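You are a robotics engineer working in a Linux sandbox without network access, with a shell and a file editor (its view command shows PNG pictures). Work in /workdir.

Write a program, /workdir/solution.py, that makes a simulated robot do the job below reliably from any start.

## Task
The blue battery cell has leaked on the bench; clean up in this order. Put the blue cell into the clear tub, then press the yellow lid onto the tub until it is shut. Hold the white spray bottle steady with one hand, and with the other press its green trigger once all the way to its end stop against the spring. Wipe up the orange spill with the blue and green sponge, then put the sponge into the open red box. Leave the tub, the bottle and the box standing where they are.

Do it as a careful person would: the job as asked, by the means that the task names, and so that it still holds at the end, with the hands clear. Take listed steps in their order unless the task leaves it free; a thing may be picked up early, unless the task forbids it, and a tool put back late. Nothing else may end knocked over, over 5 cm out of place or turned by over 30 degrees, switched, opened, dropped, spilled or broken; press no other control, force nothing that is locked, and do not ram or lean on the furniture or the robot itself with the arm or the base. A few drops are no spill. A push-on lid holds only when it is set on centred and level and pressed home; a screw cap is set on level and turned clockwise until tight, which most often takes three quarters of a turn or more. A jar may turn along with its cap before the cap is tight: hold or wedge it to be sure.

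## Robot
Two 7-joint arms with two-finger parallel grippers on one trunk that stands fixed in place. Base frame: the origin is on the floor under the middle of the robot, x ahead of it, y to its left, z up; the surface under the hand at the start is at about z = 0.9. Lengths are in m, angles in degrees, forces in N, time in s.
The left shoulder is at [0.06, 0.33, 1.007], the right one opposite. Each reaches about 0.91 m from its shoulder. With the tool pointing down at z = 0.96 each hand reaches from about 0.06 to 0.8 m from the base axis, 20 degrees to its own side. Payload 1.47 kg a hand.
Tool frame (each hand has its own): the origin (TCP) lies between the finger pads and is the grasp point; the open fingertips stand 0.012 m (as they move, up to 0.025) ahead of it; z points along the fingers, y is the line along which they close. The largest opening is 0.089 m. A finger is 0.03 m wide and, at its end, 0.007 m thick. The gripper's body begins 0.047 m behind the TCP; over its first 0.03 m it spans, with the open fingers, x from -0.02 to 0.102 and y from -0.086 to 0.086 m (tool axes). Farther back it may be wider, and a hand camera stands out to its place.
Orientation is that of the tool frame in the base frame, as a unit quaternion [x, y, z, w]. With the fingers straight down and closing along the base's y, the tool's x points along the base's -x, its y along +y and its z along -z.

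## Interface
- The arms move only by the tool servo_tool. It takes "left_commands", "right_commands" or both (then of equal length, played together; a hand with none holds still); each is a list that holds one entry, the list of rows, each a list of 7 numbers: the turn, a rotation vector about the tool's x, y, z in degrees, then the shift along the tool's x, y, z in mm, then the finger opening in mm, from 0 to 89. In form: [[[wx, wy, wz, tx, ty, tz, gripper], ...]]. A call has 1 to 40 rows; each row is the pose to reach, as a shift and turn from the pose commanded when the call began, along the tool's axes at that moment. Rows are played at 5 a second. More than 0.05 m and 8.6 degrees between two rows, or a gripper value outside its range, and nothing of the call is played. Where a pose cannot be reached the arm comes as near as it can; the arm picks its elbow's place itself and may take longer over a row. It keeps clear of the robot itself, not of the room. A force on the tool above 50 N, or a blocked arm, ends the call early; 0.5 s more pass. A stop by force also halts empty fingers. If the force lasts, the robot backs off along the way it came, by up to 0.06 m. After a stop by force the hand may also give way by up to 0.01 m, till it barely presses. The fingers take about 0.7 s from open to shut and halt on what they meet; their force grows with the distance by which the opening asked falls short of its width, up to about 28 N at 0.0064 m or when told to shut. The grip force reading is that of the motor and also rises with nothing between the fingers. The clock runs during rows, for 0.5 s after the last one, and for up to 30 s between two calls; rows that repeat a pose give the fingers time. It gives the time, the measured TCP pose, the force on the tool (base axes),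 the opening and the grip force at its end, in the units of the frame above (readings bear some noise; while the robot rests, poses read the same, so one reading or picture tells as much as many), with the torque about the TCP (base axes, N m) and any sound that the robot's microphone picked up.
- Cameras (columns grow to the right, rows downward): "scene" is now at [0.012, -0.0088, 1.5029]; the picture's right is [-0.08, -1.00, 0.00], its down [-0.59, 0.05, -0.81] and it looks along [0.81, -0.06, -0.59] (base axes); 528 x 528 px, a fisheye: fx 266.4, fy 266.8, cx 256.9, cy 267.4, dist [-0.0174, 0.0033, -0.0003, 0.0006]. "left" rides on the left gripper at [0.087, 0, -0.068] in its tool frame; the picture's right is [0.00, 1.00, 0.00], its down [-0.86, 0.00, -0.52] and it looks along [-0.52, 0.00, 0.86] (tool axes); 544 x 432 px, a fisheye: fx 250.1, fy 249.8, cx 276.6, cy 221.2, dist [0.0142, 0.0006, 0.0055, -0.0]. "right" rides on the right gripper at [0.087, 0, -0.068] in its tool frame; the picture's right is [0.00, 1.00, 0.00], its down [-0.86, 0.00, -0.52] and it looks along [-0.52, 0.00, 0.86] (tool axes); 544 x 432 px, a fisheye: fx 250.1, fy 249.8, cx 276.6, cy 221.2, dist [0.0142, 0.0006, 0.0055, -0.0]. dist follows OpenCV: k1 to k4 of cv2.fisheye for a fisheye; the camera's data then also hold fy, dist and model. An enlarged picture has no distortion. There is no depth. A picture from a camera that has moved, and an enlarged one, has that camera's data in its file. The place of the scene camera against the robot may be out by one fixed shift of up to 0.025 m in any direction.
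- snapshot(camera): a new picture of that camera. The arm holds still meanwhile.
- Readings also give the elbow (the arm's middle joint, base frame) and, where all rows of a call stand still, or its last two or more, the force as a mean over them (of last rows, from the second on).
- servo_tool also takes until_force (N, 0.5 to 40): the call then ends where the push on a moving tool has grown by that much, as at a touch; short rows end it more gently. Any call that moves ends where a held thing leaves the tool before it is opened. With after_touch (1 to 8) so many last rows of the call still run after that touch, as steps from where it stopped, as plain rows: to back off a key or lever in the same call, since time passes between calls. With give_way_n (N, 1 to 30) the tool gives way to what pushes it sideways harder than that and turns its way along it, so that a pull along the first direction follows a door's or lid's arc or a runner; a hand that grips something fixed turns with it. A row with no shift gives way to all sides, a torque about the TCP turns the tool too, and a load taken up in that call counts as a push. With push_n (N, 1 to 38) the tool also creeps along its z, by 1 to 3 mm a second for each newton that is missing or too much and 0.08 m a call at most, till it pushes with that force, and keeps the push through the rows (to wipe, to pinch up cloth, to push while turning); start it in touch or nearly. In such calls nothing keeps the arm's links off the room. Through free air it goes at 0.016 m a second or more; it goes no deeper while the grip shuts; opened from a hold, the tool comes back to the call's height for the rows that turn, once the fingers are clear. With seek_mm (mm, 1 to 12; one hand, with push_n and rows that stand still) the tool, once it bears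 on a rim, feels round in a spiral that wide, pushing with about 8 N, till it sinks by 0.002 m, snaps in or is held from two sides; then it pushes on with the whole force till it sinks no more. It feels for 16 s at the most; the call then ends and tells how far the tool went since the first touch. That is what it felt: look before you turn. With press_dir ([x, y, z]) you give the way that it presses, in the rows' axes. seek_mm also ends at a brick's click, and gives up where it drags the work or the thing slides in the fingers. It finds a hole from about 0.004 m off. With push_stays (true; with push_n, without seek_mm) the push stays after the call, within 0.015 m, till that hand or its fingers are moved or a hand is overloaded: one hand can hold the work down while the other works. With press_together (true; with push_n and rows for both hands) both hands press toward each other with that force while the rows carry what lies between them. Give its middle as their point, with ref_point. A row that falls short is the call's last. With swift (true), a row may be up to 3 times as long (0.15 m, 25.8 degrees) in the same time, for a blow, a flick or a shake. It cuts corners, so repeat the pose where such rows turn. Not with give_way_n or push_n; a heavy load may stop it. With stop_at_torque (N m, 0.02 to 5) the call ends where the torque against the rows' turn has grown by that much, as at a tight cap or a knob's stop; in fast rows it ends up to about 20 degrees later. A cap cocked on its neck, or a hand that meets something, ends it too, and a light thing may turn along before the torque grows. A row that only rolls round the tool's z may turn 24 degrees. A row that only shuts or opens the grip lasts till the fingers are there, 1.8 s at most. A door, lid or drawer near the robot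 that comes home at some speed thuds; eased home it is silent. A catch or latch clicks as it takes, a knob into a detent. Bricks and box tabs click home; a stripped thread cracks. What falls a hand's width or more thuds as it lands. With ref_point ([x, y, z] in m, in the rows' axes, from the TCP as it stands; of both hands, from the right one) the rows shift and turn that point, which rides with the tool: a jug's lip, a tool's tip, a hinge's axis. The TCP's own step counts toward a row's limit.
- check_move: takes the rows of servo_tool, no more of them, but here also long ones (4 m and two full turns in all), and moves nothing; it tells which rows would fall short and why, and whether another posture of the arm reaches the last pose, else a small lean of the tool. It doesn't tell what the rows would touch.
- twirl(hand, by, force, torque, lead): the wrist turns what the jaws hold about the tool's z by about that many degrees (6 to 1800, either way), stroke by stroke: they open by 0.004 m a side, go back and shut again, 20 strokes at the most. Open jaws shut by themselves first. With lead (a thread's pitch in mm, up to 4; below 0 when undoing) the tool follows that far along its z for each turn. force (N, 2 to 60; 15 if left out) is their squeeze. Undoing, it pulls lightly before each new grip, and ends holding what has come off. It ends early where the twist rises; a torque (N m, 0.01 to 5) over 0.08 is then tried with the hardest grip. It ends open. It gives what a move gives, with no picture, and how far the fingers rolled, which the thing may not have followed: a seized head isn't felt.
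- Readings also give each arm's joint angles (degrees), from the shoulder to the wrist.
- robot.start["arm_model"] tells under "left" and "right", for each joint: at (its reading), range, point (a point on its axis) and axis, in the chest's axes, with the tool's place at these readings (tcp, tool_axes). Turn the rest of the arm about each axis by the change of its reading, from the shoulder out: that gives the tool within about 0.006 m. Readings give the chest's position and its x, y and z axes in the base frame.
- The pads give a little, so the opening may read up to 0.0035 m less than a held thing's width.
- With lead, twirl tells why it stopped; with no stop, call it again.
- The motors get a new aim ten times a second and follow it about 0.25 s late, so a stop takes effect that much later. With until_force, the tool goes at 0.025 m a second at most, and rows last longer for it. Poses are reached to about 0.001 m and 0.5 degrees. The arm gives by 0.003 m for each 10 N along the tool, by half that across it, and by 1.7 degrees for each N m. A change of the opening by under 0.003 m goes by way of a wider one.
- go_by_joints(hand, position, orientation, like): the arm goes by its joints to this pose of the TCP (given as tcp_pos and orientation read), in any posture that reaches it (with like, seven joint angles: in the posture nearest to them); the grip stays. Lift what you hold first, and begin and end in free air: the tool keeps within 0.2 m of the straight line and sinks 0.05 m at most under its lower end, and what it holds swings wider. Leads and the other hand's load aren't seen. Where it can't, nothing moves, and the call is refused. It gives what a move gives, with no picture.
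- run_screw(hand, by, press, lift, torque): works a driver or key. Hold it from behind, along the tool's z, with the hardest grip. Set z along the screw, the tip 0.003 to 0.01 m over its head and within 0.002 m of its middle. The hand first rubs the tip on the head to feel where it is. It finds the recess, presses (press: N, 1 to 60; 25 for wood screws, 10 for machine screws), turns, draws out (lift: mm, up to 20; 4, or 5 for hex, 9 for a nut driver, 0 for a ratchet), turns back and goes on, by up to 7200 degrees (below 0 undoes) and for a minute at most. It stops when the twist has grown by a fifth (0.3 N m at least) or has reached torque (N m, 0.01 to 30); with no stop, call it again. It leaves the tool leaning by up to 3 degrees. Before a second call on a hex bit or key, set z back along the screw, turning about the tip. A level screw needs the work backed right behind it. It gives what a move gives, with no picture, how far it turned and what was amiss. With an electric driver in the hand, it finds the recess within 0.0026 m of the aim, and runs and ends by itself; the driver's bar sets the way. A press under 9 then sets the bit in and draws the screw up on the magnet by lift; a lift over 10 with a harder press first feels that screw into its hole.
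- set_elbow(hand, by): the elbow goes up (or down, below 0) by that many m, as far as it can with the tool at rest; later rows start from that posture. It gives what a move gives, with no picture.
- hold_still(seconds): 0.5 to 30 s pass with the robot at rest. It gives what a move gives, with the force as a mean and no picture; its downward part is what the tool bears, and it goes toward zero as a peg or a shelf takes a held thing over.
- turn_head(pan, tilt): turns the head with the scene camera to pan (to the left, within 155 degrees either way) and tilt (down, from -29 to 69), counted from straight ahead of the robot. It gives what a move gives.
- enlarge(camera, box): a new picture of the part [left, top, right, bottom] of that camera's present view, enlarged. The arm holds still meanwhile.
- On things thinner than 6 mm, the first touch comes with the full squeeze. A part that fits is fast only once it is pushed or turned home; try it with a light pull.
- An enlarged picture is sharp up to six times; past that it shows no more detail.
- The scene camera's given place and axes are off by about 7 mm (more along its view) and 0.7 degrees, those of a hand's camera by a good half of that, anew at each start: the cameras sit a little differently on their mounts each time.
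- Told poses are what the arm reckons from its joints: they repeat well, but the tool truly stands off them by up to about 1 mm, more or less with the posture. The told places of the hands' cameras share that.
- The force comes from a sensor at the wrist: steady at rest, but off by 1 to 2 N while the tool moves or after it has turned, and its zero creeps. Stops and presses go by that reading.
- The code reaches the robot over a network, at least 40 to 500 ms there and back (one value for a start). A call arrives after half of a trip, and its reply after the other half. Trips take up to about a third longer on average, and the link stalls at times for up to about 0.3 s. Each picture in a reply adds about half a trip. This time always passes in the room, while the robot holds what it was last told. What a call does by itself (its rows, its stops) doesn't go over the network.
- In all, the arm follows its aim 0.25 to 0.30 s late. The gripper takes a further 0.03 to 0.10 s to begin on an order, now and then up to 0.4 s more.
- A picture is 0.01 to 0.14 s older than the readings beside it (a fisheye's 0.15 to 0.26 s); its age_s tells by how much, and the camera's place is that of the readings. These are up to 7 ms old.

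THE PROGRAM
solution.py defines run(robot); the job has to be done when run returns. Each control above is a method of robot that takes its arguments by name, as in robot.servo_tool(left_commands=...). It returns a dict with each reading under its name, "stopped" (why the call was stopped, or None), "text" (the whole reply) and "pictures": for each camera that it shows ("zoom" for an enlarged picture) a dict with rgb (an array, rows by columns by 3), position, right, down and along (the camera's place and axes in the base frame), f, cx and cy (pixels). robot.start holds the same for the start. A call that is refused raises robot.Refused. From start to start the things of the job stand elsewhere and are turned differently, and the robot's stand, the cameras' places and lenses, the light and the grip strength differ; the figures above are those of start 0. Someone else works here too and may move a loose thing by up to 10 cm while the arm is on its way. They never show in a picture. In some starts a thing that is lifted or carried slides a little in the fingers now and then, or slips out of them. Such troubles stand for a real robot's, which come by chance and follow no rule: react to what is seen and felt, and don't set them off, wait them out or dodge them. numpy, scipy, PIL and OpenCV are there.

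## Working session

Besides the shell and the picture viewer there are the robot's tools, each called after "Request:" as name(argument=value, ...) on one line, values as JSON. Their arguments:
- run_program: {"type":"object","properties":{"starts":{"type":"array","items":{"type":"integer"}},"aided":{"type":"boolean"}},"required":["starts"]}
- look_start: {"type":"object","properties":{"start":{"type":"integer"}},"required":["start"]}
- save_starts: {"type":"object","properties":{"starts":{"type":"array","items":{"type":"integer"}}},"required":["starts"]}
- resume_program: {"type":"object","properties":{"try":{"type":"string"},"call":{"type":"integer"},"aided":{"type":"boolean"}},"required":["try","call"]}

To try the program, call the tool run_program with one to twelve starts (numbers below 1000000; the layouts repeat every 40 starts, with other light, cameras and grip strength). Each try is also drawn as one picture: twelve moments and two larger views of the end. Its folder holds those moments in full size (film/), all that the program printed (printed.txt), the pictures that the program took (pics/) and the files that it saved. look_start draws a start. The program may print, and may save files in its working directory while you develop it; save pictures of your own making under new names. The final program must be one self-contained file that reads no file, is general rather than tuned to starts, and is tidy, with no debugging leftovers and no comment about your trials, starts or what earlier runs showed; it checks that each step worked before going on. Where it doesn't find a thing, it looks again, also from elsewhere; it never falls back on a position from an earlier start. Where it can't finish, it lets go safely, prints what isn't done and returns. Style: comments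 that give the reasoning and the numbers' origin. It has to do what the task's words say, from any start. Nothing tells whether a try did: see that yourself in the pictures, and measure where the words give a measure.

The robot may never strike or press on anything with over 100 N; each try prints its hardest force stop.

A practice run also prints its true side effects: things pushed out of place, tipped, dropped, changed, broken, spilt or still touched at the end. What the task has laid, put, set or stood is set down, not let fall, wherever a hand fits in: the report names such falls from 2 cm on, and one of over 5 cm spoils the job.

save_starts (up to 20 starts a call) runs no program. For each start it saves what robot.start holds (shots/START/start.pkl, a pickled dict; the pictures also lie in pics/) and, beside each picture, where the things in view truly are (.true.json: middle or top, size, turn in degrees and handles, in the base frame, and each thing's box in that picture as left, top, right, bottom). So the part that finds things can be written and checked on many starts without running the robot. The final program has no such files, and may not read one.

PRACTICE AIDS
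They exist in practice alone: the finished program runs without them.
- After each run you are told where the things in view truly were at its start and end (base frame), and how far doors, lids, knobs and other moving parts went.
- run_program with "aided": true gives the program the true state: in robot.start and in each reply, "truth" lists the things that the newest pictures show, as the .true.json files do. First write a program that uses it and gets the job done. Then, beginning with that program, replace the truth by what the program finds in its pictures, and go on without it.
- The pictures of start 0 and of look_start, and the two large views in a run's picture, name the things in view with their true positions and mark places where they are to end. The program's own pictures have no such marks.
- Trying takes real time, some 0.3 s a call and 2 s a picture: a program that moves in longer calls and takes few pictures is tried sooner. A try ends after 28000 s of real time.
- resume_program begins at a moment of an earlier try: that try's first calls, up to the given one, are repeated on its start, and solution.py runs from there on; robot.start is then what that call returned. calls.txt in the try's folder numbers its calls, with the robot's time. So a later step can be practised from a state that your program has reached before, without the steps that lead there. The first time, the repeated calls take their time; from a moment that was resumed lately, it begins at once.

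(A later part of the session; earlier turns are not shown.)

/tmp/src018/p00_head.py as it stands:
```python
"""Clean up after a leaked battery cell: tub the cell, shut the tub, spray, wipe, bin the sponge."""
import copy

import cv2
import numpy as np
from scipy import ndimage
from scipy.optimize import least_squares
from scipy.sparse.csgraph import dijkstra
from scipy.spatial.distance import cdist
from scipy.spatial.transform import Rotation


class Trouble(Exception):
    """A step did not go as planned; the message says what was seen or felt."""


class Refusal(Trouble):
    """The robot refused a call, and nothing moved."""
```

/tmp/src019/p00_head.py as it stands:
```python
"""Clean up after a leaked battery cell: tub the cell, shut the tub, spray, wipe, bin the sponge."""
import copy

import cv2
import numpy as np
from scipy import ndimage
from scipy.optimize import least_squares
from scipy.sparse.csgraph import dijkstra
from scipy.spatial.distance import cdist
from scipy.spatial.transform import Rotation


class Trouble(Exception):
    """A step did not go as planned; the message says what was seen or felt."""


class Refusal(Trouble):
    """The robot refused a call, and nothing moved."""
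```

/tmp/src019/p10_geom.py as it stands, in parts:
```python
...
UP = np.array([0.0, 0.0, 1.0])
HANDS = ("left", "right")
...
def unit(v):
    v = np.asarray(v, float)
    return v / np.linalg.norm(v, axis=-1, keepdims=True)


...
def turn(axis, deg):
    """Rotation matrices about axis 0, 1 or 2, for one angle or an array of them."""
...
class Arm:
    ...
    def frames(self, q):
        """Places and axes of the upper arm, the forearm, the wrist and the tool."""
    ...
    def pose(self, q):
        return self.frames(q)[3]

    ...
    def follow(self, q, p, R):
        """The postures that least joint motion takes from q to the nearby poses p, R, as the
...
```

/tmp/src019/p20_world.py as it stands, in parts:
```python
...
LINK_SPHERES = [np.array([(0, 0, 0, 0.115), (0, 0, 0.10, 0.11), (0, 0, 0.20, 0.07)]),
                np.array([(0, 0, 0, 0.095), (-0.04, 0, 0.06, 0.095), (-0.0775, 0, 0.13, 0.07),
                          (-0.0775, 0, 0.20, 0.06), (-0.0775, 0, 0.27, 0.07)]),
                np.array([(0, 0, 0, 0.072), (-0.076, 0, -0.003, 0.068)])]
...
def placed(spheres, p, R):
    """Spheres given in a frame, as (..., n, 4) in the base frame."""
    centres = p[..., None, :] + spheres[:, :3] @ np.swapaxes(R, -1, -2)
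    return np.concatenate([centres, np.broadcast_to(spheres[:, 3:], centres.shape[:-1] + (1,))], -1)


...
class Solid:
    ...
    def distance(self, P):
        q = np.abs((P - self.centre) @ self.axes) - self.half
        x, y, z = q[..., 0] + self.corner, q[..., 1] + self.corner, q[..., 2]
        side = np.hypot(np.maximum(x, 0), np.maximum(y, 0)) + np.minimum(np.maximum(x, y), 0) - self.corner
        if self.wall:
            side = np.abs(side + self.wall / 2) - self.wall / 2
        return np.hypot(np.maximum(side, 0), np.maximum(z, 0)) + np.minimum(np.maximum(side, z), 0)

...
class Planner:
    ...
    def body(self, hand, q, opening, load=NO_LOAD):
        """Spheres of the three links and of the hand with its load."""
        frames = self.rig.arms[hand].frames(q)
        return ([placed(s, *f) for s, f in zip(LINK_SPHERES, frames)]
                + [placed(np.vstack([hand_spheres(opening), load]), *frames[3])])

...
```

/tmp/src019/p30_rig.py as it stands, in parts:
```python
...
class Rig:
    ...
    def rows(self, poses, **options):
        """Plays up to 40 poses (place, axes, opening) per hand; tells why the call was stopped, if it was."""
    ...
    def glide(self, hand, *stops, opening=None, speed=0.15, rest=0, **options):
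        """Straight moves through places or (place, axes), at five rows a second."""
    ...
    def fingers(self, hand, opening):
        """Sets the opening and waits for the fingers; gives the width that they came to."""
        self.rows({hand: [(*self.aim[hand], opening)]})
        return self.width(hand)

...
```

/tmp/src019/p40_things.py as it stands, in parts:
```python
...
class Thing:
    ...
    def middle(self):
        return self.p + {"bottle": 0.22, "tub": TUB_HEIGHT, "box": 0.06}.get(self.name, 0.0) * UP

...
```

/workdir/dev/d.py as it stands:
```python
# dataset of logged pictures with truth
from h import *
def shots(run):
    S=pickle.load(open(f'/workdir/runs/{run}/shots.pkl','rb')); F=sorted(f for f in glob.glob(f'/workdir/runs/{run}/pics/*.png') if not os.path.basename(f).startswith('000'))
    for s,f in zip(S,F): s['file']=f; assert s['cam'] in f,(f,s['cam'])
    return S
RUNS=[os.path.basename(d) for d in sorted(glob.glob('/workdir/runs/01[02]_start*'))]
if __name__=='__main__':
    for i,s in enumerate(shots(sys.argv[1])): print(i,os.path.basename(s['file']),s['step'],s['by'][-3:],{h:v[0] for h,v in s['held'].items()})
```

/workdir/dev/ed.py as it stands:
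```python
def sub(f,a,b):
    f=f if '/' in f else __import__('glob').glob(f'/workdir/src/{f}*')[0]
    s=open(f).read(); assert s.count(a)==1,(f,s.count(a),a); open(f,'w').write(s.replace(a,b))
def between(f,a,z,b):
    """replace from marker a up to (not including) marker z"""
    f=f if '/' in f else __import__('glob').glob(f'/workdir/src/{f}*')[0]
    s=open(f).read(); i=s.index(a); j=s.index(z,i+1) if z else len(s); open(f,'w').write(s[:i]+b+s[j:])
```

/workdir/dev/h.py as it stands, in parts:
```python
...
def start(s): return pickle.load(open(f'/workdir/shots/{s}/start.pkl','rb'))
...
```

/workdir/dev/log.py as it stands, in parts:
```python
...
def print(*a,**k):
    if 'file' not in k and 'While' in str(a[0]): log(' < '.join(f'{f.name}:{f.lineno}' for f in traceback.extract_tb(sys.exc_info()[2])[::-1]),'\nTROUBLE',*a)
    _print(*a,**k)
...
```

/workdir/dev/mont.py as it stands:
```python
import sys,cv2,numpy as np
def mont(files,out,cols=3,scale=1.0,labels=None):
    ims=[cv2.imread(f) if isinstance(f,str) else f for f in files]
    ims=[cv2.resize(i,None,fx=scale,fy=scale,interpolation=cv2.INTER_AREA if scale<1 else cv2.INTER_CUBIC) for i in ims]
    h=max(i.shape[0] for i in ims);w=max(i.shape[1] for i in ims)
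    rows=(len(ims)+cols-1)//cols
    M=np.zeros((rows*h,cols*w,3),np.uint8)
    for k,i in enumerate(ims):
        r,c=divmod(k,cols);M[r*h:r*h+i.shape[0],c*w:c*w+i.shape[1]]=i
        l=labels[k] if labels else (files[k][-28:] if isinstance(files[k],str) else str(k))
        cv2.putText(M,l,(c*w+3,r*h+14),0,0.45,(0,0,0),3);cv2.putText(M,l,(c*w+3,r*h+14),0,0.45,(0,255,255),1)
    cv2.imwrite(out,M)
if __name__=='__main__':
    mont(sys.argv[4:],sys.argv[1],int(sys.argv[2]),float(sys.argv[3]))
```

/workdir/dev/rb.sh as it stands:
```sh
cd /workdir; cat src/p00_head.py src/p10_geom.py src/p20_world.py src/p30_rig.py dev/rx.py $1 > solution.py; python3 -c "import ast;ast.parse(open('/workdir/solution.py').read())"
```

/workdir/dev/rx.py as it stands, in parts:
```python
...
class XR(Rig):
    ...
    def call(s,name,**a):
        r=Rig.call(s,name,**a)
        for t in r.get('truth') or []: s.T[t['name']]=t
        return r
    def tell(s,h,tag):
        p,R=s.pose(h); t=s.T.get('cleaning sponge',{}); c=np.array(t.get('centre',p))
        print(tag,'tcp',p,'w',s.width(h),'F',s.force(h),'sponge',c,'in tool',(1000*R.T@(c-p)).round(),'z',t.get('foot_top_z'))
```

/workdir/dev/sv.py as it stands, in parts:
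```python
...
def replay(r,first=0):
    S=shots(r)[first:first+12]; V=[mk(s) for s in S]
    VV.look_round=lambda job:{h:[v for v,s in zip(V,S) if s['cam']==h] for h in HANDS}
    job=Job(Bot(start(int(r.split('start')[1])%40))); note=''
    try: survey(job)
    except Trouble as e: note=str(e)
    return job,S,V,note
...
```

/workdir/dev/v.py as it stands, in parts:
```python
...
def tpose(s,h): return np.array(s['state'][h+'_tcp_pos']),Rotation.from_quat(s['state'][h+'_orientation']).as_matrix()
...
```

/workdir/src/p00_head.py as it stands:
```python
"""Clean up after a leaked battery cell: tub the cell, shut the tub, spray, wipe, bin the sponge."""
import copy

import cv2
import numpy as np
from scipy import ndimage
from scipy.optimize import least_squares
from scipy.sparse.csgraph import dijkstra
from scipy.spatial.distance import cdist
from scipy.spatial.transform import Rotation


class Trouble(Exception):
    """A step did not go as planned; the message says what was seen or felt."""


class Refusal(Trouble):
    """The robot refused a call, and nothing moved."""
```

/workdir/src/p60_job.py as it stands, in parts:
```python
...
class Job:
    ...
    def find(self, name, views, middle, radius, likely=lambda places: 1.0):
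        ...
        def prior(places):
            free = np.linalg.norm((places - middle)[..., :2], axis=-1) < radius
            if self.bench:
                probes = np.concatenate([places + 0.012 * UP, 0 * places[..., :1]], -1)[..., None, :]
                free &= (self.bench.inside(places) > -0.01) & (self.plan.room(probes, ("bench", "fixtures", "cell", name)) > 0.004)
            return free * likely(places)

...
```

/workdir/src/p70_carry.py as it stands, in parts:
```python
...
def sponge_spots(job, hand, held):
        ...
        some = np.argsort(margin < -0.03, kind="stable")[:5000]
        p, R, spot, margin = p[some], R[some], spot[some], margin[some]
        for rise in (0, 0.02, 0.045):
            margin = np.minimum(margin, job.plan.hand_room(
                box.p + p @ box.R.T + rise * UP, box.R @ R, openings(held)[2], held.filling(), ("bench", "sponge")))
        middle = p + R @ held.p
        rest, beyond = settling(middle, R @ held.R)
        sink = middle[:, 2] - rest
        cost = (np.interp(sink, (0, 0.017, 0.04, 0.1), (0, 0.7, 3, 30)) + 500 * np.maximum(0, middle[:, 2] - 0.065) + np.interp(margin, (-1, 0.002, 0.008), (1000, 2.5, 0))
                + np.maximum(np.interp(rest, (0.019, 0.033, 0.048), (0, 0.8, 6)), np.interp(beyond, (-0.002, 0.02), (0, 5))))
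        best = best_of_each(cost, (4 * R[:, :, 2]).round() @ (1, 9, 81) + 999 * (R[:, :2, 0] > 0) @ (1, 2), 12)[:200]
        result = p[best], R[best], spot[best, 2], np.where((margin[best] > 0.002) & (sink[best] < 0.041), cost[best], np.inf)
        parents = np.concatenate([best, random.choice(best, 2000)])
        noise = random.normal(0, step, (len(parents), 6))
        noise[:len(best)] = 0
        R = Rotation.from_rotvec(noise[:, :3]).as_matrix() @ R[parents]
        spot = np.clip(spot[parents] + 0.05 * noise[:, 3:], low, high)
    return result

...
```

Request:
resume_program(try="019_start12", call=285, aided=true)

```text
start 12: the program ran to its end; ended at 599 s after 5 calls; force stops 0; side effects: pad is still touched; picture: runs/023_start12/film.png
truly, at the start (base frame, m): battery cell middle [0.655, -0.031, 0.932], turned -129.0 degrees; sample tub middle [0.563, 0.439, 0.941], turned 130.0 degrees; spray bottle middle [0.394, -0.125, 1.035], turned -70.0 degrees; spray bottle trigger middle [0.382, -0.09, 1.125], turned to -0.0 degrees (shut 0.0, open 20.0); cleaning sponge middle [0.644, 0.054, 0.916]; reject box middle [0.832, -0.073, 0.93], turned 163.0 degrees; bench scale tare button middle [0.644, -0.545, 0.919], slid to -0.0 (shut 0.0, open 0.002); tub lid middle [0.47, 0.25, 0.905], turned -90.0 degrees; bench scale middle [0.73, -0.49, 0.909], turned -90.0 degrees; start button middle [0.75, -0.353, 0.955], slid to -0.0 (shut 0.0, open 0.004)
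truly, at the end (base frame, m): sample tub middle [0.552, 0.469, 0.941], turned 120.0 degrees; spray bottle middle [0.395, -0.124, 1.035], turned -69.0 degrees; spray bottle trigger middle [0.382, -0.09, 1.125], turned to -0.0 degrees (shut 0.0, open 20.0); cleaning sponge middle [0.807, -0.068, 0.997]; reject box middle [0.832, -0.073, 0.93], turned 163.0 degrees; reject box lid middle [0.811, -0.14, 1.015], turned to 105.0 degrees (shut 0.0, open 105.0); contact arm middle [0.826, -0.2, 1.075], turned to 108.0 degrees (shut 0.0, open 108.0); mode dial middle [0.76, -0.285, 0.962], turned to -0.0 degrees (shut -55.0, open 55.0); cell analyser middle [0.785, -0.27, 0.961], turned -90.0 degrees; start button middle [0.75, -0.353, 0.955], slid to -0.0 (shut 0.0, open 0.004); analyser power switch middle [0.802, -0.353, 0.956], turned to 9.0 degrees (shut 9.0, open -9.0); battery cell middle [0.921, 0.233, 0.94], turned 123.0 degrees; battery cell middle [0.921, 0.253, 0.94], turned 106.0 degrees; cell analyser cord middle [0.979, -0.343, 0.906]; battery cell middle [0.921, 0.274, 0.94], turned -137.0 degrees; battery cell middle [0.921, 0.294, 0.94], turned -133.0 degrees
truly, parts that move: spray bottle trigger turns from 0 (shut) to 20 (open) degrees: -0 at the start, -0 to 20 on the way, -0 at the end; bench scale tare button slides from 0 (shut) to 2 (open) mm: -0 at the start, -0 to -0 on the way, -0 at the end; start button slides from 0 (shut) to 4 (open) mm: -0 at the start, -0 to -0 on the way, -0 at the end; contact arm turns from 0 (shut) to 108 (open) degrees: 108 at the start, 108 to 108 on the way, 108 at the end; reject box lid turns from 0 (shut) to 105 (open) degrees: 105 at the start, 105 to 105 on the way, 105 at the end; mode dial turns from -55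 (shut) to 55 (open) degrees: -0 at the start, -0 to -0 on the way, -0 at the end; analyser power switch turns from 9 (shut) to -9 (open) degrees: 9 at the start, 9 to 9 on the way, 9 at the end; upper bench drawer slides from 0 (shut) to 290 (open) mm: 0 at the start, 0 to 0 on the way, 0 at the end
down tcp [ 0.807 -0.068  0.982] w 0.0177 F [ 0.3  0.1 -0.1] sponge [ 0.843 -0.076  0.947] in tool [ 1.  1. 50.] z None
open tcp [ 0.807 -0.068  0.982] w 0.0435 F [ 0.2  0.  -0.3] sponge [ 0.839 -0.077  0.945] in tool [-1. -3. 49.] z None
50 tcp [ 0.773 -0.06   1.017] w 0.0435 F [ 0.3  0.1 -0.4] sponge [ 0.809 -0.068  0.959] in tool [  1. -15.  67.] z None
80 tcp [ 0.773 -0.06   1.057] w 0.0435 F [ 0.5  0.  -0.6] sponge [ 0.809 -0.068  0.999] in tool [  1. -15.  67.] z None
```

```bash
cd /workdir; cat > dev/e20.py <<'E'
def run(robot):
    r=XR(robot); h=min(HANDS,key=lambda h:r.pose(h)[0][2]); r.opening[h]=0.014
    r.call('snapshot',camera=h); p,R=r.pose(h)
    r.glide(h,p-0.016*UP,speed=0.012,rest=1); p,R=r.aim[h]; r.tell(h,'down')
    r.fingers(h,0.044); r.tell(h,'open')
    d=unit(UP-R[2,1]*R[:,1])
    print(r.rows({h:[(p+0.09*d,R,0.044)]*3},swift=True)); r.tell(h,'90')
    r.glide(h,p+0.09*d+0.02*UP); r.tell(h,'80')
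E
sh dev/rb.sh dev/e20.py; cat dev/b1.py
```

```text
from mock import *
for n in [int(a) for a in sys.argv[1:]] or STARTS:
    bot,job=setup(n); bot.info=[]; b=job.things['box']; del job.plan.obstacles['sponge']
    o=[]
    for h in HANDS:
        cs=boxing_grips(job,h); c,g=min(cs,key=lambda x:x[0])
        if np.isfinite(c):
            held=in_hand('sponge',g); poses,cost=stow_runs(job,h,held)(b); f=job.alone(h,poses,openings(held)[2],cost,load=held.filling(),skip=('sponge','bench'))[0]
            p,R=poses[0][0][f[1]],poses[0][1][f[1]]; m=p+R@held.p; rest,bey=settling(((m-b.p)@b.R)[None],(b.R.T@R@held.R)[None])
            o.append(f'{h[0]} cost {c:.1f} grip {[x[0] for x in cs].index(c)} mid {1000*(m[2]-.9):.0f} rest {1000*rest[0]:.0f} bey {1000*bey[0]:.0f}')
    sh=job.rig.arms[job.nearer(b.p)].shoulder
    print(n,b.p[:2].round(2),'dist %.2f'%np.linalg.norm((b.p-sh)[:2]),'lid rel %.0f'%wrap(azimuth(b.R[:,1])-azimuth(b.p-sh)),*o,flush=True)
```

Request:
resume_program(try="019_start12", call=285, aided=true)

```text
start 12: the program ran to its end; ended at 599 s after 5 calls; force stops 0; side effects: pad is still touched; picture: runs/024_start12/film.png
truly, at the start (base frame, m): battery cell middle [0.655, -0.031, 0.932], turned -129.0 degrees; sample tub middle [0.563, 0.439, 0.941], turned 130.0 degrees; spray bottle middle [0.394, -0.125, 1.035], turned -70.0 degrees; spray bottle trigger middle [0.382, -0.09, 1.125], turned to -0.0 degrees (shut 0.0, open 20.0); cleaning sponge middle [0.644, 0.054, 0.916]; reject box middle [0.832, -0.073, 0.93], turned 163.0 degrees; bench scale tare button middle [0.644, -0.545, 0.919], slid to -0.0 (shut 0.0, open 0.002); tub lid middle [0.47, 0.25, 0.905], turned -90.0 degrees; bench scale middle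 [0.73, -0.49, 0.909], turned -90.0 degrees; start button middle [0.75, -0.353, 0.955], slid to -0.0 (shut 0.0, open 0.004)
truly, at the end (base frame, m): sample tub middle [0.552, 0.469, 0.941], turned 120.0 degrees; spray bottle middle [0.395, -0.124, 1.035], turned -69.0 degrees; spray bottle trigger middle [0.382, -0.09, 1.125], turned to -0.0 degrees (shut 0.0, open 20.0); cleaning sponge middle [0.774, -0.05, 0.987]; reject box middle [0.832, -0.073, 0.93], turned 163.0 degrees; reject box lid middle [0.811, -0.14, 1.015], turned to 105.0 degrees (shut 0.0, open 105.0); contact arm middle [0.826, -0.2, 1.075], turned to 108.0 degrees (shut 0.0, open 108.0); mode dial middle [0.76, -0.285, 0.962], turned to -0.0 degrees (shut -55.0, open 55.0); cell analyser middle [0.785, -0.27, 0.961], turned -90.0 degrees; start button middle [0.75, -0.353, 0.955], slid to -0.0 (shut 0.0, open 0.004); analyser power switch middle [0.802, -0.353, 0.956], turned to 9.0 degrees (shut 9.0, open -9.0); battery cell middle [0.921, 0.233, 0.94], turned 123.0 degrees; battery cell middle [0.921, 0.253, 0.94], turned 106.0 degrees; battery cell middle [0.939, 0.243, 0.94], turned -13.0 degrees; battery cell middle [0.921, 0.274, 0.94], turned -137.0 degrees; battery cell middle [0.939, 0.263, 0.94], turned -23.0 degrees
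truly, parts that move: spray bottle trigger turns from 0 (shut) to 20 (open) degrees: -0 at the start, -0 to -0 on the way, -0 at the end; bench scale tare button slides from 0 (shut) to 2 (open) mm: -0 at the start, -0 to -0 on the way, -0 at the end; start button slides from 0 (shut) to 4 (open) mm: -0 at the start, -0 to -0 on the way, -0 at the end; reject box lid turns from 0 (shut) to 105 (open) degrees: 105 at the start, 105 to 105 on the way, 105 at the end; contact arm turns from 0 (shut) to 108 (open) degrees: 108 at the start, 108 to 108 on the way, 108 at the end; mode dial turns from -55 (shut) to 55 (open) degrees: -0 at the start, -0 to -0 on the way, -0 at the end; analyser power switch turns from 9 (shut) to -9 (open) degrees: 9 at the start, 9 to 9 on the way, 9 at the end
down tcp [ 0.807 -0.068  0.982] w 0.0177 F [ 0.3  0.1 -0.1] sponge [ 0.843 -0.076  0.947] in tool [ 1.  1. 50.] z None
open tcp [ 0.807 -0.068  0.982] w 0.0435 F [ 0.2  0.  -0.3] sponge [ 0.839 -0.077  0.945] in tool [-1. -3. 49.] z None
None
90 tcp [ 0.745 -0.054  1.045] w 0.0435 F [ 0.3 -0.2 -0.4] sponge [ 0.777 -0.052  0.969] in tool [ 10. -32.  75.] z None
80 tcp [ 0.745 -0.053  1.065] w 0.0435 F [ 0.6  0.  -0.4] sponge [ 0.773 -0.05   0.987] in tool [ 10. -36.  74.] z None
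```

```bash
cd /workdir/dev; export OMP_NUM_THREADS=1 OPENBLAS_NUM_THREADS=1; python - <<'E'
from ed import *
sub('p70','''        cost = (np.interp(sink, (0, 0.017, 0.04, 0.1), (0, 0.7, 3, 30)) + 500 * np.maximum(0, middle[:, 2] - 0.065) + np.interp(margin, (-1, 0.002, 0.008), (1000, 2.5, 0))
''','''        cost = (np.interp(sink, (0, 0.017, 0.04, 0.1), (0, 0.7, 3, 30)) + 500 * np.maximum(0, middle[:, 2] - 0.065)
                + np.interp(margin, (-1, 0.002, 0.008), (1000, 2.5, 0)) + np.interp(np.abs(R[:, 2, 1]), (0.15, 0.35, 0.6), (0, 2, 10))
''')
s=open('b1.py').read().replace("mid {1000*(m[2]-.9):.0f}","y {abs(R[2,1]):.2f} mid {1000*(m[2]-.9):.0f}"); open('b1.py','w').write(s)
E
python b1.py 0 1 2 3 4 5 6 7 8 9 10 11 12 14 15 16 17 18 19 20 > /tmp/a0 & python b1.py 21 22 23 24 25 26 27 28 29 30 31 32 33 34 35 36 37 38 39 > /tmp/a1; wait; cat /tmp/a0 /tmp/a1
```

```text
Still running in the background as job /tmp/bash_jobs.1000/7c596fe50614 (pid 11766).
```

```bash
cd /workdir; cat src/p76_wipe.py; sed -n '/== wipe/,$p' runs/019_start0/log.txt | grep -v 'snapshot\|^[0-9]* go_by' | cut -c1-260 | awk '{print} /TROUBLE/{n++; if(n==1) exit}' | tail -14; cat /tmp/a0 /tmp/a1
```

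```text
# ---------------------------------------------------------------- the spill

SWATH = np.array([0.030, 0.018])    # half length and half width of the part of the sponge that bears


def stroke_runs(job, held, spill):
    """Straight strokes over the spill, with the sponge turned any way, each cut to the longest
    piece on which the hand stays clear. Gives the runs (end, start, over the start), and which
    spill points each one covers."""
    yaw, axis, lane = grid(np.arange(0, 360, 15), (0, 1), np.arange(-0.06, 0.061, 0.01))
    axis = axis.astype(int)
    along, across = heading(yaw + 90 * axis), heading(yaw + 90 * axis + 90)
    middle = at_height(spill.mean(0), BENCH + 0.016) + lane[:, None] * across
    u = np.einsum("npk,nk->np", spill - middle[:, None], along)
    near = np.abs(np.einsum("npk,nk->np", spill - middle[:, None], across)) < SWATH[1 - axis][:, None]
    steps = np.linspace(np.where(near, u, 0).min(1) - 0.025, np.where(near, u, 0).max(1) + 0.025, 9).T
    p, R = holding(held, middle[:, None] + steps[..., None] * along[:, None], (turn(2, yaw) @ face_down(held))[:, None])
    free = np.zeros(steps.shape, bool)
    useful = near.any(1)
    free[useful] = job.plan.hand_room(p[useful], R[useful], openings(held)[1], held.filling(), ("bench", "sponge")) > 0.006
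    length = np.zeros(steps.shape, int)
    for k in range(steps.shape[1]):
        length[:, k] = (length[:, k - 1] + 1) * free[:, k]
    rows, last = np.arange(len(yaw)), length.argmax(1)
    begin = np.minimum(last - length[rows, last] + 1, last)
    reach = SWATH[axis][:, None] - 0.005
    covered = near & (u > steps[rows, begin][:, None] - reach) & (u < steps[rows, last][:, None] + reach) & (last > begin)[:, None]
    return [(p[rows, last], R[:, 0]), (p[rows, begin], R[:, 0]), (p[rows, begin] + 0.04 * UP, R[:, 0])], covered


def best_stroke(job, hand, held, spill):
    poses, covered = stroke_runs(job, held, spill)
    cost = np.where(covered.any(1), 6 * (1 - covered.mean(1)), np.inf)
    found = job.alone(hand, poses, openings(held)[1], cost, 3, load=held.filling(), skip=("bench", "sponge"))
    return found, poses, covered


def spill_left(job, hand):
    """What two looks from different sides show of the spill, within 2 cm of where it lay. Where
    neither look reaches, it counts as still there."""
    middle, views, left = job.spill.mean(0), [], []
    for slant in (0, 20):
        views.append(job.face(hand, middle, "", slant, views))
        places, wet = find_spill(views[-1:], middle, 0.1, 0.004)
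        left += [p for p in places[wet] if np.linalg.norm(job.spill - p, axis=1).min() < 0.02]
    shown = sum(view.sample(job.spill[None], "free")[0][0] for view in views)
    return np.reshape(left + list(job.spill[shown < 0.5]), (-1, 3))


def wipe(job):
    if not job.holder("sponge"):
        job.inspect("box")
        boxing = {hand: min(cost for cost, _ in boxing_grips(job, hand)) for hand in HANDS}

        def errand(hand, held):      # the other hand is to put it into the box
            return min(boxing[OTHER[hand]], boxing[hand] + 3, 12) + cheapest(best_stroke(job, hand, held, job.spill[::4])[0])

        fetch_sponge(job, errand)
    hand, left = job.holder("sponge"), job.spill
    for _ in range(4):
        while len(left):
            found, poses, covered = best_stroke(job, hand, job.held[hand], left)
            if not found:
                break
            job.park(OTHER[hand])
            i = job.go(hand, found, "to the spill")
            (end, R), (start, _), (over, _) = [(p[i], R[i]) for p, R in poses]
            job.rig.move(hand, (over, R))
            job.check_hold(hand)
            if not job.lower(hand, start + 0.004 * UP, force=2.5, beyond=0.012):
                raise Trouble("the sponge did not touch the bench")
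            z = job.rig.pose(hand)[0][2]
            job.rig.move(hand, at_height(end, z), at_height(start, z), speed=0.08)
            job.rig.move(hand, over)
            left = left[~covered[i]]
        left = spill_left(job, hand)
        if len(left) < 3:      # two points of 4 mm are within the pictures' noise
            return
    raise Trouble("some of the spill is left")
308 servo l 617.0 [0.6533, 0.2458, 1.0419] F [-4.1, 0.0, -2.9] w 0.0499 0.1  
   note sponge [0.7043 0.2115 0.916 ] -5 up [0. 0. 1.] err [ 0. -0.  0.] 0
   spot sponge 44 True q 0.97
312 servo l 622.1 [0.6524, 0.2446, 1.0408] F [-4.0, 0.1, -2.9] w 0.0862 0.0  
313 servo l 623.6 [0.6693, 0.2487, 1.0022] F [-3.7, -0.2, -3.0] w 0.0862 0.0  
315 servo l 625.7 [0.6789, 0.2376, 0.9996] F [-3.9, -0.3, -2.7] w 0.0862 0.0  
317 servo l 627.7 [0.6878, 0.2125, 1.0059] F [-3.9, -0.1, -2.8] w 0.0862 0.1  
   note sponge [0.7051 0.2115 0.916 ] -5 up [0. 0. 1.] err [ 1. -0.  0.] 0
   spot sponge 45 True q 0.97
321 servo l 630.8 [0.6932, 0.2131, 0.9848] F [-3.8, -0.2, -2.9] w 0.0862 0.0  
322 servo l 633.5 [0.7065, 0.2146, 0.9588] F [0.5, -0.1, 0.2] w 0.0862 0.0  stopped in row 2 (left hand): the arm was blocked (forearm on something outside); the commanded pose is now the measured the left forearm leant on something, up to 58 N hardest press o
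      moved contact arm [0.524, 0.25, 1.075] -> [0.526, 0.25, 1.075] tilt None yaw None 106.5
move:541 < pick:1559 < fetch_sponge:1712 < wipe:2132 < persist:2313 
TROUBLE While trying to wipe up the spill: stopped in row 2 (left hand): the arm was blocked (forearm on something outside); the commanded pose is now the measured one
0 [0.34 0.11] dist 0.36 lid rel 14 l cost 2.4 grip 4 y 0.04 mid 37 rest 36 bey -10 r cost 2.8 grip 5 y 0.14 mid 45 rest 36 bey -15
1 [0.79 0.11] dist 0.77 lid rel -172 l cost 7.7 grip 2 y 0.12 mid 64 rest 51 bey -7 r cost 10.4 grip 3 y 0.13 mid 60 rest 51 bey -1
2 [0.9 0. ] dist 0.90 lid rel 68 l cost 3.2 grip 2 y 0.06 mid 44 rest 36 bey -13 r cost 5.2 grip 0 y 0.09 mid 64 rest 36 bey 5
3 [ 0.89 -0.02] dist 0.88 lid rel -148 l cost 3.3 grip 2 y 0.06 mid 45 rest 36 bey -9 r cost 7.5 grip 2 y 0.08 mid 65 rest 36 bey -7
4 [ 0.82 -0.04] dist 0.82 lid rel -143 l cost 2.7 grip 2 y 0.10 mid 40 rest 36 bey -8 r cost 3.2 grip 3 y 0.01 mid 50 rest 36 bey -10
5 [0.81 0.13] dist 0.78 lid rel -169 l cost 8.5 grip 2 y 0.17 mid 65 rest 51 bey -9
6 [ 0.6  -0.42] dist 0.54 lid rel -38 l cost 7.7 grip 5 y 0.14 mid 55 rest 51 bey -10 r cost 2.3 grip 4 y 0.05 mid 37 rest 36 bey -10
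7 [0.53 0.58] dist 0.54 lid rel 178 l cost 2.4 grip 4 y 0.04 mid 37 rest 36 bey -10
8 [0.64 0.14] dist 0.61 lid rel -84 l cost 2.5 grip 4 y 0.04 mid 37 rest 36 bey -10 r cost 2.6 grip 3 y 0.02 mid 40 rest 36 bey -16
9 [0.69 0.07] dist 0.68 lid rel -58 l cost 2.4 grip 5 y 0.00 mid 37 rest 36 bey -9 r cost 2.4 grip 5 y 0.05 mid 37 rest 36 bey -8
10 [0.78 0.09] dist 0.75 lid rel 10 l cost 2.7 grip 2 y 0.01 mid 40 rest 36 bey -10 r cost 3.4 grip 2 y 0.15 mid 50 rest 36 bey -2
11 [ 0.91 -0.02] dist 0.90 lid rel -18 l cost 6.4 grip 0 y 0.12 mid 64 rest 36 bey 6 r cost 7.2 grip 4 y 0.05 mid 52 rest 51 bey -12
12 [ 0.83 -0.07] dist 0.81 lid rel -125 l cost 3.0 grip 4 y 0.15 mid 43 rest 36 bey -17 r cost 3.8 grip 2 y 0.09 mid 53 rest 36 bey -7
14 [ 0.79 -0.  ] dist 0.80 lid rel -112 l cost 2.5 grip 5 y 0.15 mid 38 rest 36 bey -22 r cost 2.5 grip 3 y 0.01 mid 39 rest 36 bey -13
15 [ 0.78 -0.05] dist 0.77 lid rel 71 l cost 2.6 grip 3 y 0.04 mid 40 rest 36 bey -16 r cost 2.5 grip 4 y 0.00 mid 37 rest 36 bey -9
16 [0.62 0.1 ] dist 0.60 lid rel -76 l cost 2.4 grip 5 y 0.06 mid 37 rest 36 bey -10 r cost 2.4 grip 5 y 0.12 mid 37 rest 36 bey -12
17 [0.82 0.07] dist 0.81 lid rel -160 l cost 6.2 grip 2 y 0.08 mid 56 rest 36 bey -3
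18 [0.94 0.13] dist 0.90 lid rel -38 l cost 4.2 grip 3 y 0.01 mid 58 rest 36 bey -6 r cost 11.8 grip 3 y 0.10 mid 64 rest 51 bey -9
19 [0.7  0.18] dist 0.65 lid rel 21 l cost 2.4 grip 4 y 0.07 mid 37 rest 36 bey -10 r cost 2.8 grip 2 y 0.00 mid 39 rest 36 bey -14
20 [ 0.91 -0.05] dist 0.89 lid rel -53 l cost 7.8 grip 5 y 0.08 mid 58 rest 51 bey -9 r cost 4.8 grip 2 y 0.09 mid 61 rest 36 bey -6
21 [0.29 0.04] dist 0.38 lid rel 112 l cost 2.6 grip 4 y 0.14 mid 42 rest 36 bey -21 r cost 2.4 grip 4 y 0.08 mid 37 rest 36 bey -9
22 [0.83 0.06] dist 0.81 lid rel 111 l cost 2.6 grip 3 y 0.01 mid 40 rest 36 bey -14 r cost 3.1 grip 4 y 0.14 mid 41 rest 36 bey -11
23 [0.82 0.11] dist 0.80 lid rel 25 l cost 2.7 grip 2 y 0.02 mid 40 rest 36 bey -11 r cost 8.1 grip 4 y 0.02 mid 52 rest 51 bey -11
24 [0.75 0.11] dist 0.72 lid rel 83 l cost 2.4 grip 5 y 0.00 mid 36 rest 36 bey -8 r cost 2.7 grip 3 y 0.01 mid 40 rest 36 bey -11
25 [ 0.87 -0.05] dist 0.86 lid rel 131 r cost 9.1 grip 3 y 0.31 mid 63 rest 51 bey -8
26 [ 0.8  -0.02] dist 0.80 lid rel -68 l cost 3.1 grip 3 y 0.08 mid 50 rest 36 bey -7 r cost 2.6 grip 4 y 0.13 mid 37 rest 36 bey -11
27 [0.83 0.02] dist 0.83 lid rel -5 l cost 5.0 grip 1 y 0.14 mid 65 rest 36 bey -4 r cost 3.3 grip 2 y 0.09 mid 50 rest 36 bey -6
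28 [0.91 0.1 ] dist 0.88 lid rel 108 l cost 3.0 grip 3 y 0.07 mid 43 rest 36 bey -11 r cost 6.3 grip 2 y 0.13 mid 65 rest 36 bey -13
29 [0.67 0.08] dist 0.66 lid rel -124 l cost 2.4 grip 4 y 0.08 mid 37 rest 36 bey -9 r cost 6.8 grip 2 y 0.05 mid 57 rest 51 bey -5
30 [0.81 0.1 ] dist 0.79 lid rel -52 l cost 2.4 grip 5 y 0.05 mid 37 rest 36 bey -9 r cost 5.5 grip 0 y 0.04 mid 53 rest 36 bey -2
31 [0.83 0.12] dist 0.80 lid rel 155 l cost 3.9 grip 3 y 0.10 mid 57 rest 36 bey -9 r cost 3.2 grip 2 y 0.06 mid 46 rest 36 bey -17
32 [0.87 0.03] dist 0.87 lid rel 37 l cost 3.2 grip 2 y 0.14 mid 45 rest 36 bey -5 r cost 7.6 grip 5 y 0.00 mid 51 rest 51 bey -13
33 [0.8  0.01] dist 0.81 lid rel 144 l cost 3.2 grip 3 y 0.09 mid 49 rest 36 bey -8 r cost 2.9 grip 2 y 0.05 mid 40 rest 36 bey -15
34 [ 0.84 -0.23] dist 0.79 lid rel -147 l cost 7.2 grip 2 y 0.05 mid 64 rest 36 bey -17 r cost 3.1 grip 3 y 0.02 mid 48 rest 36 bey -8
35 [0.56 0.15] dist 0.53 lid rel -77 l cost 2.5 grip 5 y 0.04 mid 37 rest 36 bey -11 r cost 2.4 grip 5 y 0.10 mid 37 rest 36 bey -9
36 [ 0.86 -0.09] dist 0.83 lid rel 137 r cost 9.7 grip 3 y 0.17 mid 64 rest 51 bey -8
37 [0.75 0.1 ] dist 0.72 lid rel -99 l cost 2.5 grip 4 y 0.07 mid 37 rest 36 bey -12 r cost 3.4 grip 3 y 0.08 mid 53 rest 36 bey -9
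38 [ 0.9  -0.08] dist 0.88 lid rel 121 r cost 4.1 grip 2 y 0.11 mid 48 rest 36 bey -7
39 [ 0.87 -0.06] dist 0.85 lid rel -26 l cost 6.0 grip 1 y 0.14 mid 64 rest 36 bey 0 r cost 4.9 grip 2 y 0.08 mid 55 rest 36 bey -5
```

```bash
cd /workdir/dev; export OMP_NUM_THREADS=1 OPENBLAS_NUM_THREADS=1; cat > t24.py <<'E'
from sv import *
job,S,V,note=replay('019_start0'); s=shots('019_start0')[45]
for k in ('contact arm','sprung contact pin','cell analyser'): print({a:b for a,b in s['truth'][k].items() if a not in('box',)})
F=job.plan.obstacles['fixtures'][0]; P=F.points; near=P[np.linalg.norm(P[:,:2]-(0.524,0.25),axis=1)<0.08]
for z in np.arange(1.0,1.2,0.02):
    m=near[(near[:,2]>z)&(near[:,2]<z+0.02)]
    if len(m): print(f'{z:.2f}',len(m),m.min(0)[:2],m.max(0)[:2])
arm=job.rig.arms['left']; q=np.array(s['state']['left_joint angles']); p,R=tpose(s,'left'); print(q,p)
for P1 in (p,np.array([0.6932,0.2131,0.9848]),np.array([0.7065,0.2146,0.9588])):
    q=arm.follow(q,P1,R)[0]; up,fore,wr,fist=job.plan.body('left',q,0.086)
    print(np.column_stack([np.vstack([fore,wr]),F.distance(np.vstack([fore,wr])[:,:3])-np.vstack([fore,wr])[:,3]]).round(3)[2:])
print(s['file'])
E
python t24.py; ls ../runs/019_start0/film; sed -n '/== wipe/,$p' ../runs/019_start0/log.txt | grep  'leant' | cut -c1-70,150-330 | head -4
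```

```text
{'name': 'contact arm', 'centre': [0.524, 0.25, 1.075], 'handles': [[0.51, 0.25, 1.109]], 'moves': 'turns', 'axis': [0.0, -1.0, 0.0], 'pivot': [0.54, 0.25, 1.029], 'now': 108.0, 'shut_open': [0.0, 108.0]}
{'name': 'sprung contact pin', 'centre': [0.535, 0.25, 1.075], 'moves': 'slides', 'axis': [-0.95, 0.0, -0.31], 'now': -0.0, 'shut_open': [0.0, 0.003]}
{'name': 'cell analyser', 'centre': [0.565, 0.32, 0.961], 'size': [0.22, 0.15, 0.123], 'yaw': 90.0, 'tilt': 0, 'foot_top_z': [0.9, 1.022]}
1.00 12 [0.5296 0.2414] [0.5555 0.288 ]
1.02 5 [0.5304 0.245 ] [0.538  0.2478]
1.04 4 [0.5247 0.2396] [0.5386 0.265 ]
1.06 3 [0.5224 0.2526] [0.531  0.2682]
1.08 11 [0.5036 0.2448] [0.5213 0.2649]
1.10 16 [0.502  0.2487] [0.5133 0.2646]
[ 68.8  50.9 -85.9  91.   59.7  68.2 -26.2] [0.6876 0.2125 1.0055]
[[0.337 0.122 1.229 0.07  0.159]
 [0.403 0.145 1.224 0.06  0.126]
 [0.469 0.168 1.219 0.07  0.071]
 [0.537 0.192 1.214 0.072 0.048]
 [0.603 0.22  1.24  0.068 0.089]]
[[0.344 0.12  1.216 0.07  0.15 ]
 [0.41  0.143 1.208 0.06  0.114]
 [0.475 0.167 1.201 0.07  0.057]
 [0.543 0.192 1.194 0.072 0.033]
 [0.608 0.221 1.22  0.068 0.076]]
[[0.359 0.12  1.197 0.07  0.139]
 [0.424 0.143 1.188 0.06  0.094]
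 [0.489 0.167 1.178 0.07  0.038]
 [0.557 0.192 1.168 0.072 0.02 ]
 [0.622 0.222 1.194 0.068 0.069]]
/workdir/runs/019_start0/pics/362_left.png
00_0s.png
01_37s.png
02_109s.png
03_155s.png
04_219s.png
05_315s.png
06_438s.png
07_612s.png
08_853s.png
09_1018s.png
10_1192s.png
11_1402s.png
322 servo l 633.5 [0.7065, 0.2146, 0.9588] F [0.5, -0.1, 0.2] w 0.0862utside); the commanded pose is now the measured the left forearm leant on something, up to 58 N hardest press of base, trunk or arm so far: 58 N stops so far: 1
324 servo l 638.1 [0.6839, 0.2168, 1.0125] F [0.0, 0.0, 0.1] w 0.0862 nk or arm so far: 58 N stops so far: 1
341 servo l 685.1 [0.7048, 0.2128, 0.9601] F [0.0, 0.2, -0.3] w 0.0862utside); the commanded pose is now the measured the left forearm leant on something, up to 57 N hardest press of base, trunk or arm so far: 58 N stops so far: 2
343 servo l 689.6 [0.6825, 0.2168, 1.014] F [-0.1, -0.1, 0.1] w 0.0862unk or arm so far: 58 N stops so far: 2
```

```bash
cd /workdir; grep -n ' 63[0-8]\.' runs/019_start0/calls.txt; cat > dev/e21.py <<'E'
def run(robot):
    r=XR(robot); print(robot.start['text'])
    r.call('turn_head',pan=22,tilt=42)
    r.call('snapshot',camera='scene'); r.call('enlarge',camera='scene',box=[160,170,360,370])
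    r.call('snapshot',camera='right')
E
sh dev/rb.sh dev/e21.py; sed -n 1,146p src/p10_geom.py | sed -n '/class Arm/,$p' | head -50
```

```text
321:321 630.8 s servo_tool
322:322 633.5 s servo_tool
323:323 635.1 s hold_still
324:324 638.1 s servo_tool
class Arm:
    """Kinematics of one arm, taken from the robot's own arm model. Joint angles are in degrees.
    Joints 1, 3, 5 and 7 roll about the stretched arm, joints 2, 4 and 6 bend it."""

    def __init__(self, model, chest):
        points, axes = np.array(model["point"]), unit(model["axis"])
        tcp = np.array(model["tcp"])
        for i, angle in enumerate(model["at"]):      # undo the readings: the arm stands straight up
            R = Rotation.from_rotvec(-angle * axes[i], degrees=True).as_matrix()
            points[i + 1:] = (points[i + 1:] - points[i]) @ R.T + points[i]
            axes[i + 1:] = axes[i + 1:] @ R.T
            tcp = R @ (tcp - points[i]) + points[i]
        self.shoulder = points[0] + chest
        self.sign = np.sign(axes.sum(1))
        self.upper, self.fore = points[3] - points[0], points[5] - points[3]
        self.wrist = tcp - points[5]
        self.low, self.high = np.array(model["range"]).T

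    def frames(self, q):
        """Places and axes of the upper arm, the forearm, the wrist and the tool."""
        q = np.asarray(q, float) * self.sign
        R3 = turn(2, q[..., 0]) @ turn(1, q[..., 1]) @ turn(2, q[..., 2])
        elbow = self.shoulder + R3 @ self.upper
        R4 = R3 @ turn(1, q[..., 3])
        wrist = elbow + R4 @ self.fore
        R6 = R4 @ turn(2, q[..., 4]) @ turn(1, q[..., 5])
        return [(self.shoulder + 0 * elbow, R3), (elbow, R4), (wrist, R6),
                (wrist + R6 @ self.wrist, R6 @ turn(2, q[..., 6] + 180))]

    def pose(self, q):
        return self.frames(q)[3]

    def solve(self, p, R, q7, bend, flip):
        """Joint angles (NaN where there are none) for TCP poses. Joint 7 fixes the elbow's
        place; bend and flip (+1 or -1) pick the branch at the wrist and at the shoulder."""
        R6 = R @ turn(2, -self.sign[6] * q7 - 180)
        reach = p - R6 @ self.wrist - self.shoulder
        a, b = np.linalg.norm(self.upper), np.linalg.norm(self.fore)
        straight = np.arctan2(self.upper[0], self.upper[2]) - np.arctan2(self.fore[0], self.fore[2])
        with np.errstate(invalid="ignore"):
            q4 = np.degrees(straight + np.arccos(((reach ** 2).sum(-1) - a * a - b * b) / (2 * a * b)))
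            v4 = turn(1, -q4) @ self.upper + self.fore
            v6 = apply(np.swapaxes(R6, -1, -2), reach)
            q6 = np.degrees(bend * np.arccos(v4[..., 2] / np.hypot(v6[..., 0], v6[..., 2]))
                            - np.arctan2(v6[..., 0], v6[..., 2]))
        q5 = azimuth(v4) - azimuth(apply(turn(1, q6), v6))
        R3 = R6 @ turn(1, -q6) @ turn(2, -q5) @ turn(1, -q4)
        q1 = np.degrees(np.arctan2(flip * R3[..., 1, 2], flip * R3[..., 0, 2]))
        q2 = flip * np.degrees(np.arccos(np.clip(R3[..., 2, 2], -1, 1)))
        q3 = np.degrees(np.arctan2(flip * R3[..., 2, 1], -flip * R3[..., 2, 0]))
```

Request:
resume_program(try="019_start0", call=322, aided=true)

```text
start 0: the program ran to its end; ended at 635 s after 4 calls; force stops 0; side effects: analyser lid is still touched; pad was laid on the spill, not wiped over it; picture: runs/025_start0/film.png
truly, at the start (base frame, m): battery cell middle [0.779, 0.027, 0.932], turned -69.0 degrees; sample tub middle [0.669, -0.295, 0.941], turned 65.0 degrees; spray bottle middle [0.821, 0.27, 1.035], turned -99.0 degrees; spray bottle trigger middle [0.827, 0.307, 1.125], turned to -0.0 degrees (shut 0.0, open 20.0); cleaning sponge middle [0.704, 0.212, 0.916]; reject box middle [0.345, 0.112, 0.93], turned -113.0 degrees; reject box lid middle [0.409, 0.084, 1.015], turned to 105.0 degrees (shut 0.0, open 105.0); contact arm middle [0.524, 0.25, 1.075], turned to 108.0 degrees (shut 0.0, open 108.0); battery cell middle [0.411, -0.193, 0.94], turned 167.0 degrees; battery cell middle [0.411, -0.214, 0.94], turned 157.0 degrees; battery cell middle [0.429, -0.183, 0.94], turned -57.0 degrees; battery cell middle [0.429, -0.203, 0.94], turned -74.0 degrees; battery cell middle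 [0.411, -0.234, 0.94], turned 94.0 degrees; battery cell middle [0.429, -0.224, 0.94], turned 43.0 degrees; battery cell middle [0.411, -0.255, 0.94], turned 157.0 degrees; battery cell middle [0.429, -0.244, 0.94], turned 47.0 degrees
truly, at the end (base frame, m): battery cell middle [0.692, -0.314, 0.936], turned -125.0 degrees; sample tub middle [0.676, -0.301, 0.941], turned 69.0 degrees; spray bottle middle [0.827, 0.267, 1.035], turned -102.0 degrees; spray bottle trigger middle [0.834, 0.303, 1.125], turned to -0.0 degrees (shut 0.0, open 20.0); cleaning sponge middle [0.704, 0.212, 0.916]; reject box middle [0.345, 0.112, 0.93], turned -113.0 degrees; mode dial middle [0.59, 0.335, 0.962], turned to 0.0 degrees (shut -55.0, open 55.0); cell analyser middle [0.565, 0.32, 0.961], turned 90.0 degrees; start button middle [0.6, 0.403, 0.955], slid to -0.0 (shut 0.0, open 0.004); contact arm middle [0.525, 0.25, 1.075], turned to 106.7 degrees (shut 0.0, open 108.0); analyser power switch middle [0.548, 0.403, 0.956], turned to 9.0 degrees (shut 9.0, open -9.0); reject box lid middle [0.409, 0.084, 1.015], turned to 105.0 degrees (shut 0.0, open 105.0); bench scale middle [0.62, 0.54, 0.909], turned 90.0 degrees; emergency stop middle [0.345, -0.47, 0.99], slid to 0.0 (shut 0.0, open 0.008); bench scale tare button middle [0.706, 0.595, 0.919], slid to -0.0 (shut 0.0, open 0.002); cell analyser cord middle [0.371, 0.393, 0.906]
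truly, parts that move: spray bottle trigger turns from 0 (shut) to 20 (open) degrees: -0 at the start, -0 to 20 on the way, -0 at the end; reject box lid turns from 0 (shut) to 105 (open) degrees: 105 at the start, 105 to 105 on the way, 105 at the end; contact arm turns from 0 (shut) to 108 (open) degrees: 108 at the start, 106.5 to 108 on the way, 106.7 at the end; emergency stop slides from 0 (shut) to 8 (open) mm: 0 at the start, 0 to 0 on the way, 0 at the end; mode dial turns from -55 (shut) to 55 (open) degrees: -0 at the start, -0 to -0 on the way, 0 at the end; start button slides from 0 (shut) to 4 (open) mm: -0 at the start, -0 to -0 on the way, -0 at the end; analyser power switch turns from 9 (shut) to -9 (open) degrees: 9 at the start, 9 to 9 on the way, 9 at the end; station selector turns from -45 (shut) to 45 (open) degrees: 45 at the start, 45 to 45 on the way, 45 at the end
t: 633.5
left_tcp_pos: [0.7068, 0.2146, 0.9588]
left_orientation: [0.981, -0.043, 0.188, 0.005]
left_force: [0.5, -0.1, 0.2]
left_wrist_torque: [-0.01, 0.06, 0.0]
left_grip_width: 0.0862
left_finger_force: 0.0
left_joint angles: [66.2, 54.3, -80.8, 92.4, 64.3, 61.6, -28.7]
left_elbow: [0.2051, 0.129, 1.1708]
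right_tcp_pos: [0.1599, -0.5001, 1.3212]
right_orientation: [0.499, 0.866, -0.002, -0.002]
right_force: [0.2, -0.1, 0.0]
right_wrist_torque: [0.05, 0.01, 0.0]
right_grip_width: 0.0495
right_finger_force: 0.2
right_joint angles: [13.7, -37.3, -23.4, 76.3, -20.8, 137.0, -140.9]
right_elbow: [-0.0701, -0.383, 1.2691]
left joints allow a turn about the tool's z of: [170.0, -200.0]
the left forearm leant on something, up to 58 N
chest position: [-0.0001, -0.0001, 1.0068]
chest axes: [[1.0, 0.0, 0.0001], [0.0, 1.0, 0.0001], [-0.0001, -0.0001, 1.0]]
head pan, tilt: [-4.4, 35.9]
hardest press of base, trunk or arm so far: 58 N
stops so far: 1
stopped in row 2 (left hand): the arm was blocked (forearm on something outside); the commanded pose is now the measured one
```

```bash
cd /workdir/dev; export OMP_NUM_THREADS=1; ls ../runs/025_start0/pics; python - <<'E'
from v import *
q=np.array([66.2, 54.3, -80.8, 92.4, 64.3, 61.6, -28.7]); fr=ARMS['left'].frames(q)
for s,f in zip(LINK_SPHERES[1:],fr[1:]): print(placed(s,*f).round(3))
k=np.array([0.51,0.25,1.112])
print('in forearm',fr[1][1].T@(k-fr[2][0]),'in link5',(fr[1][1]@turn(2,q[4]*ARMS['left'].sign[4])).T@(k-fr[2][0]),'in wrist',fr[2][1].T@(k-fr[2][0]),ARMS['left'].fore)
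F=sorted(glob.glob('../runs/025_start0/pics/*.png')); mont([f for f in F if 'scene' in f or 'zoom' in f][-2:],'/tmp/m.png',2,1.0)
E
```

```text
367_scene.json
367_scene.png
368_zoom.json
368_zoom.png
369_right.json
369_right.png
[[0.205 0.129 1.171 0.095]
 [0.276 0.12  1.185 0.095]
 [0.354 0.117 1.196 0.07 ]
 [0.419 0.141 1.185 0.06 ]
 [0.484 0.165 1.174 0.07 ]]
[[0.551 0.19  1.163 0.072]
 [0.615 0.221 1.191 0.068]]
in forearm [ 0.0883 -0.0019 -0.0095] in link5 [ 0.04    0.0788 -0.0095] in wrist [0.0274 0.0788 0.0307] [-0.0774 -0.      0.3425]
```

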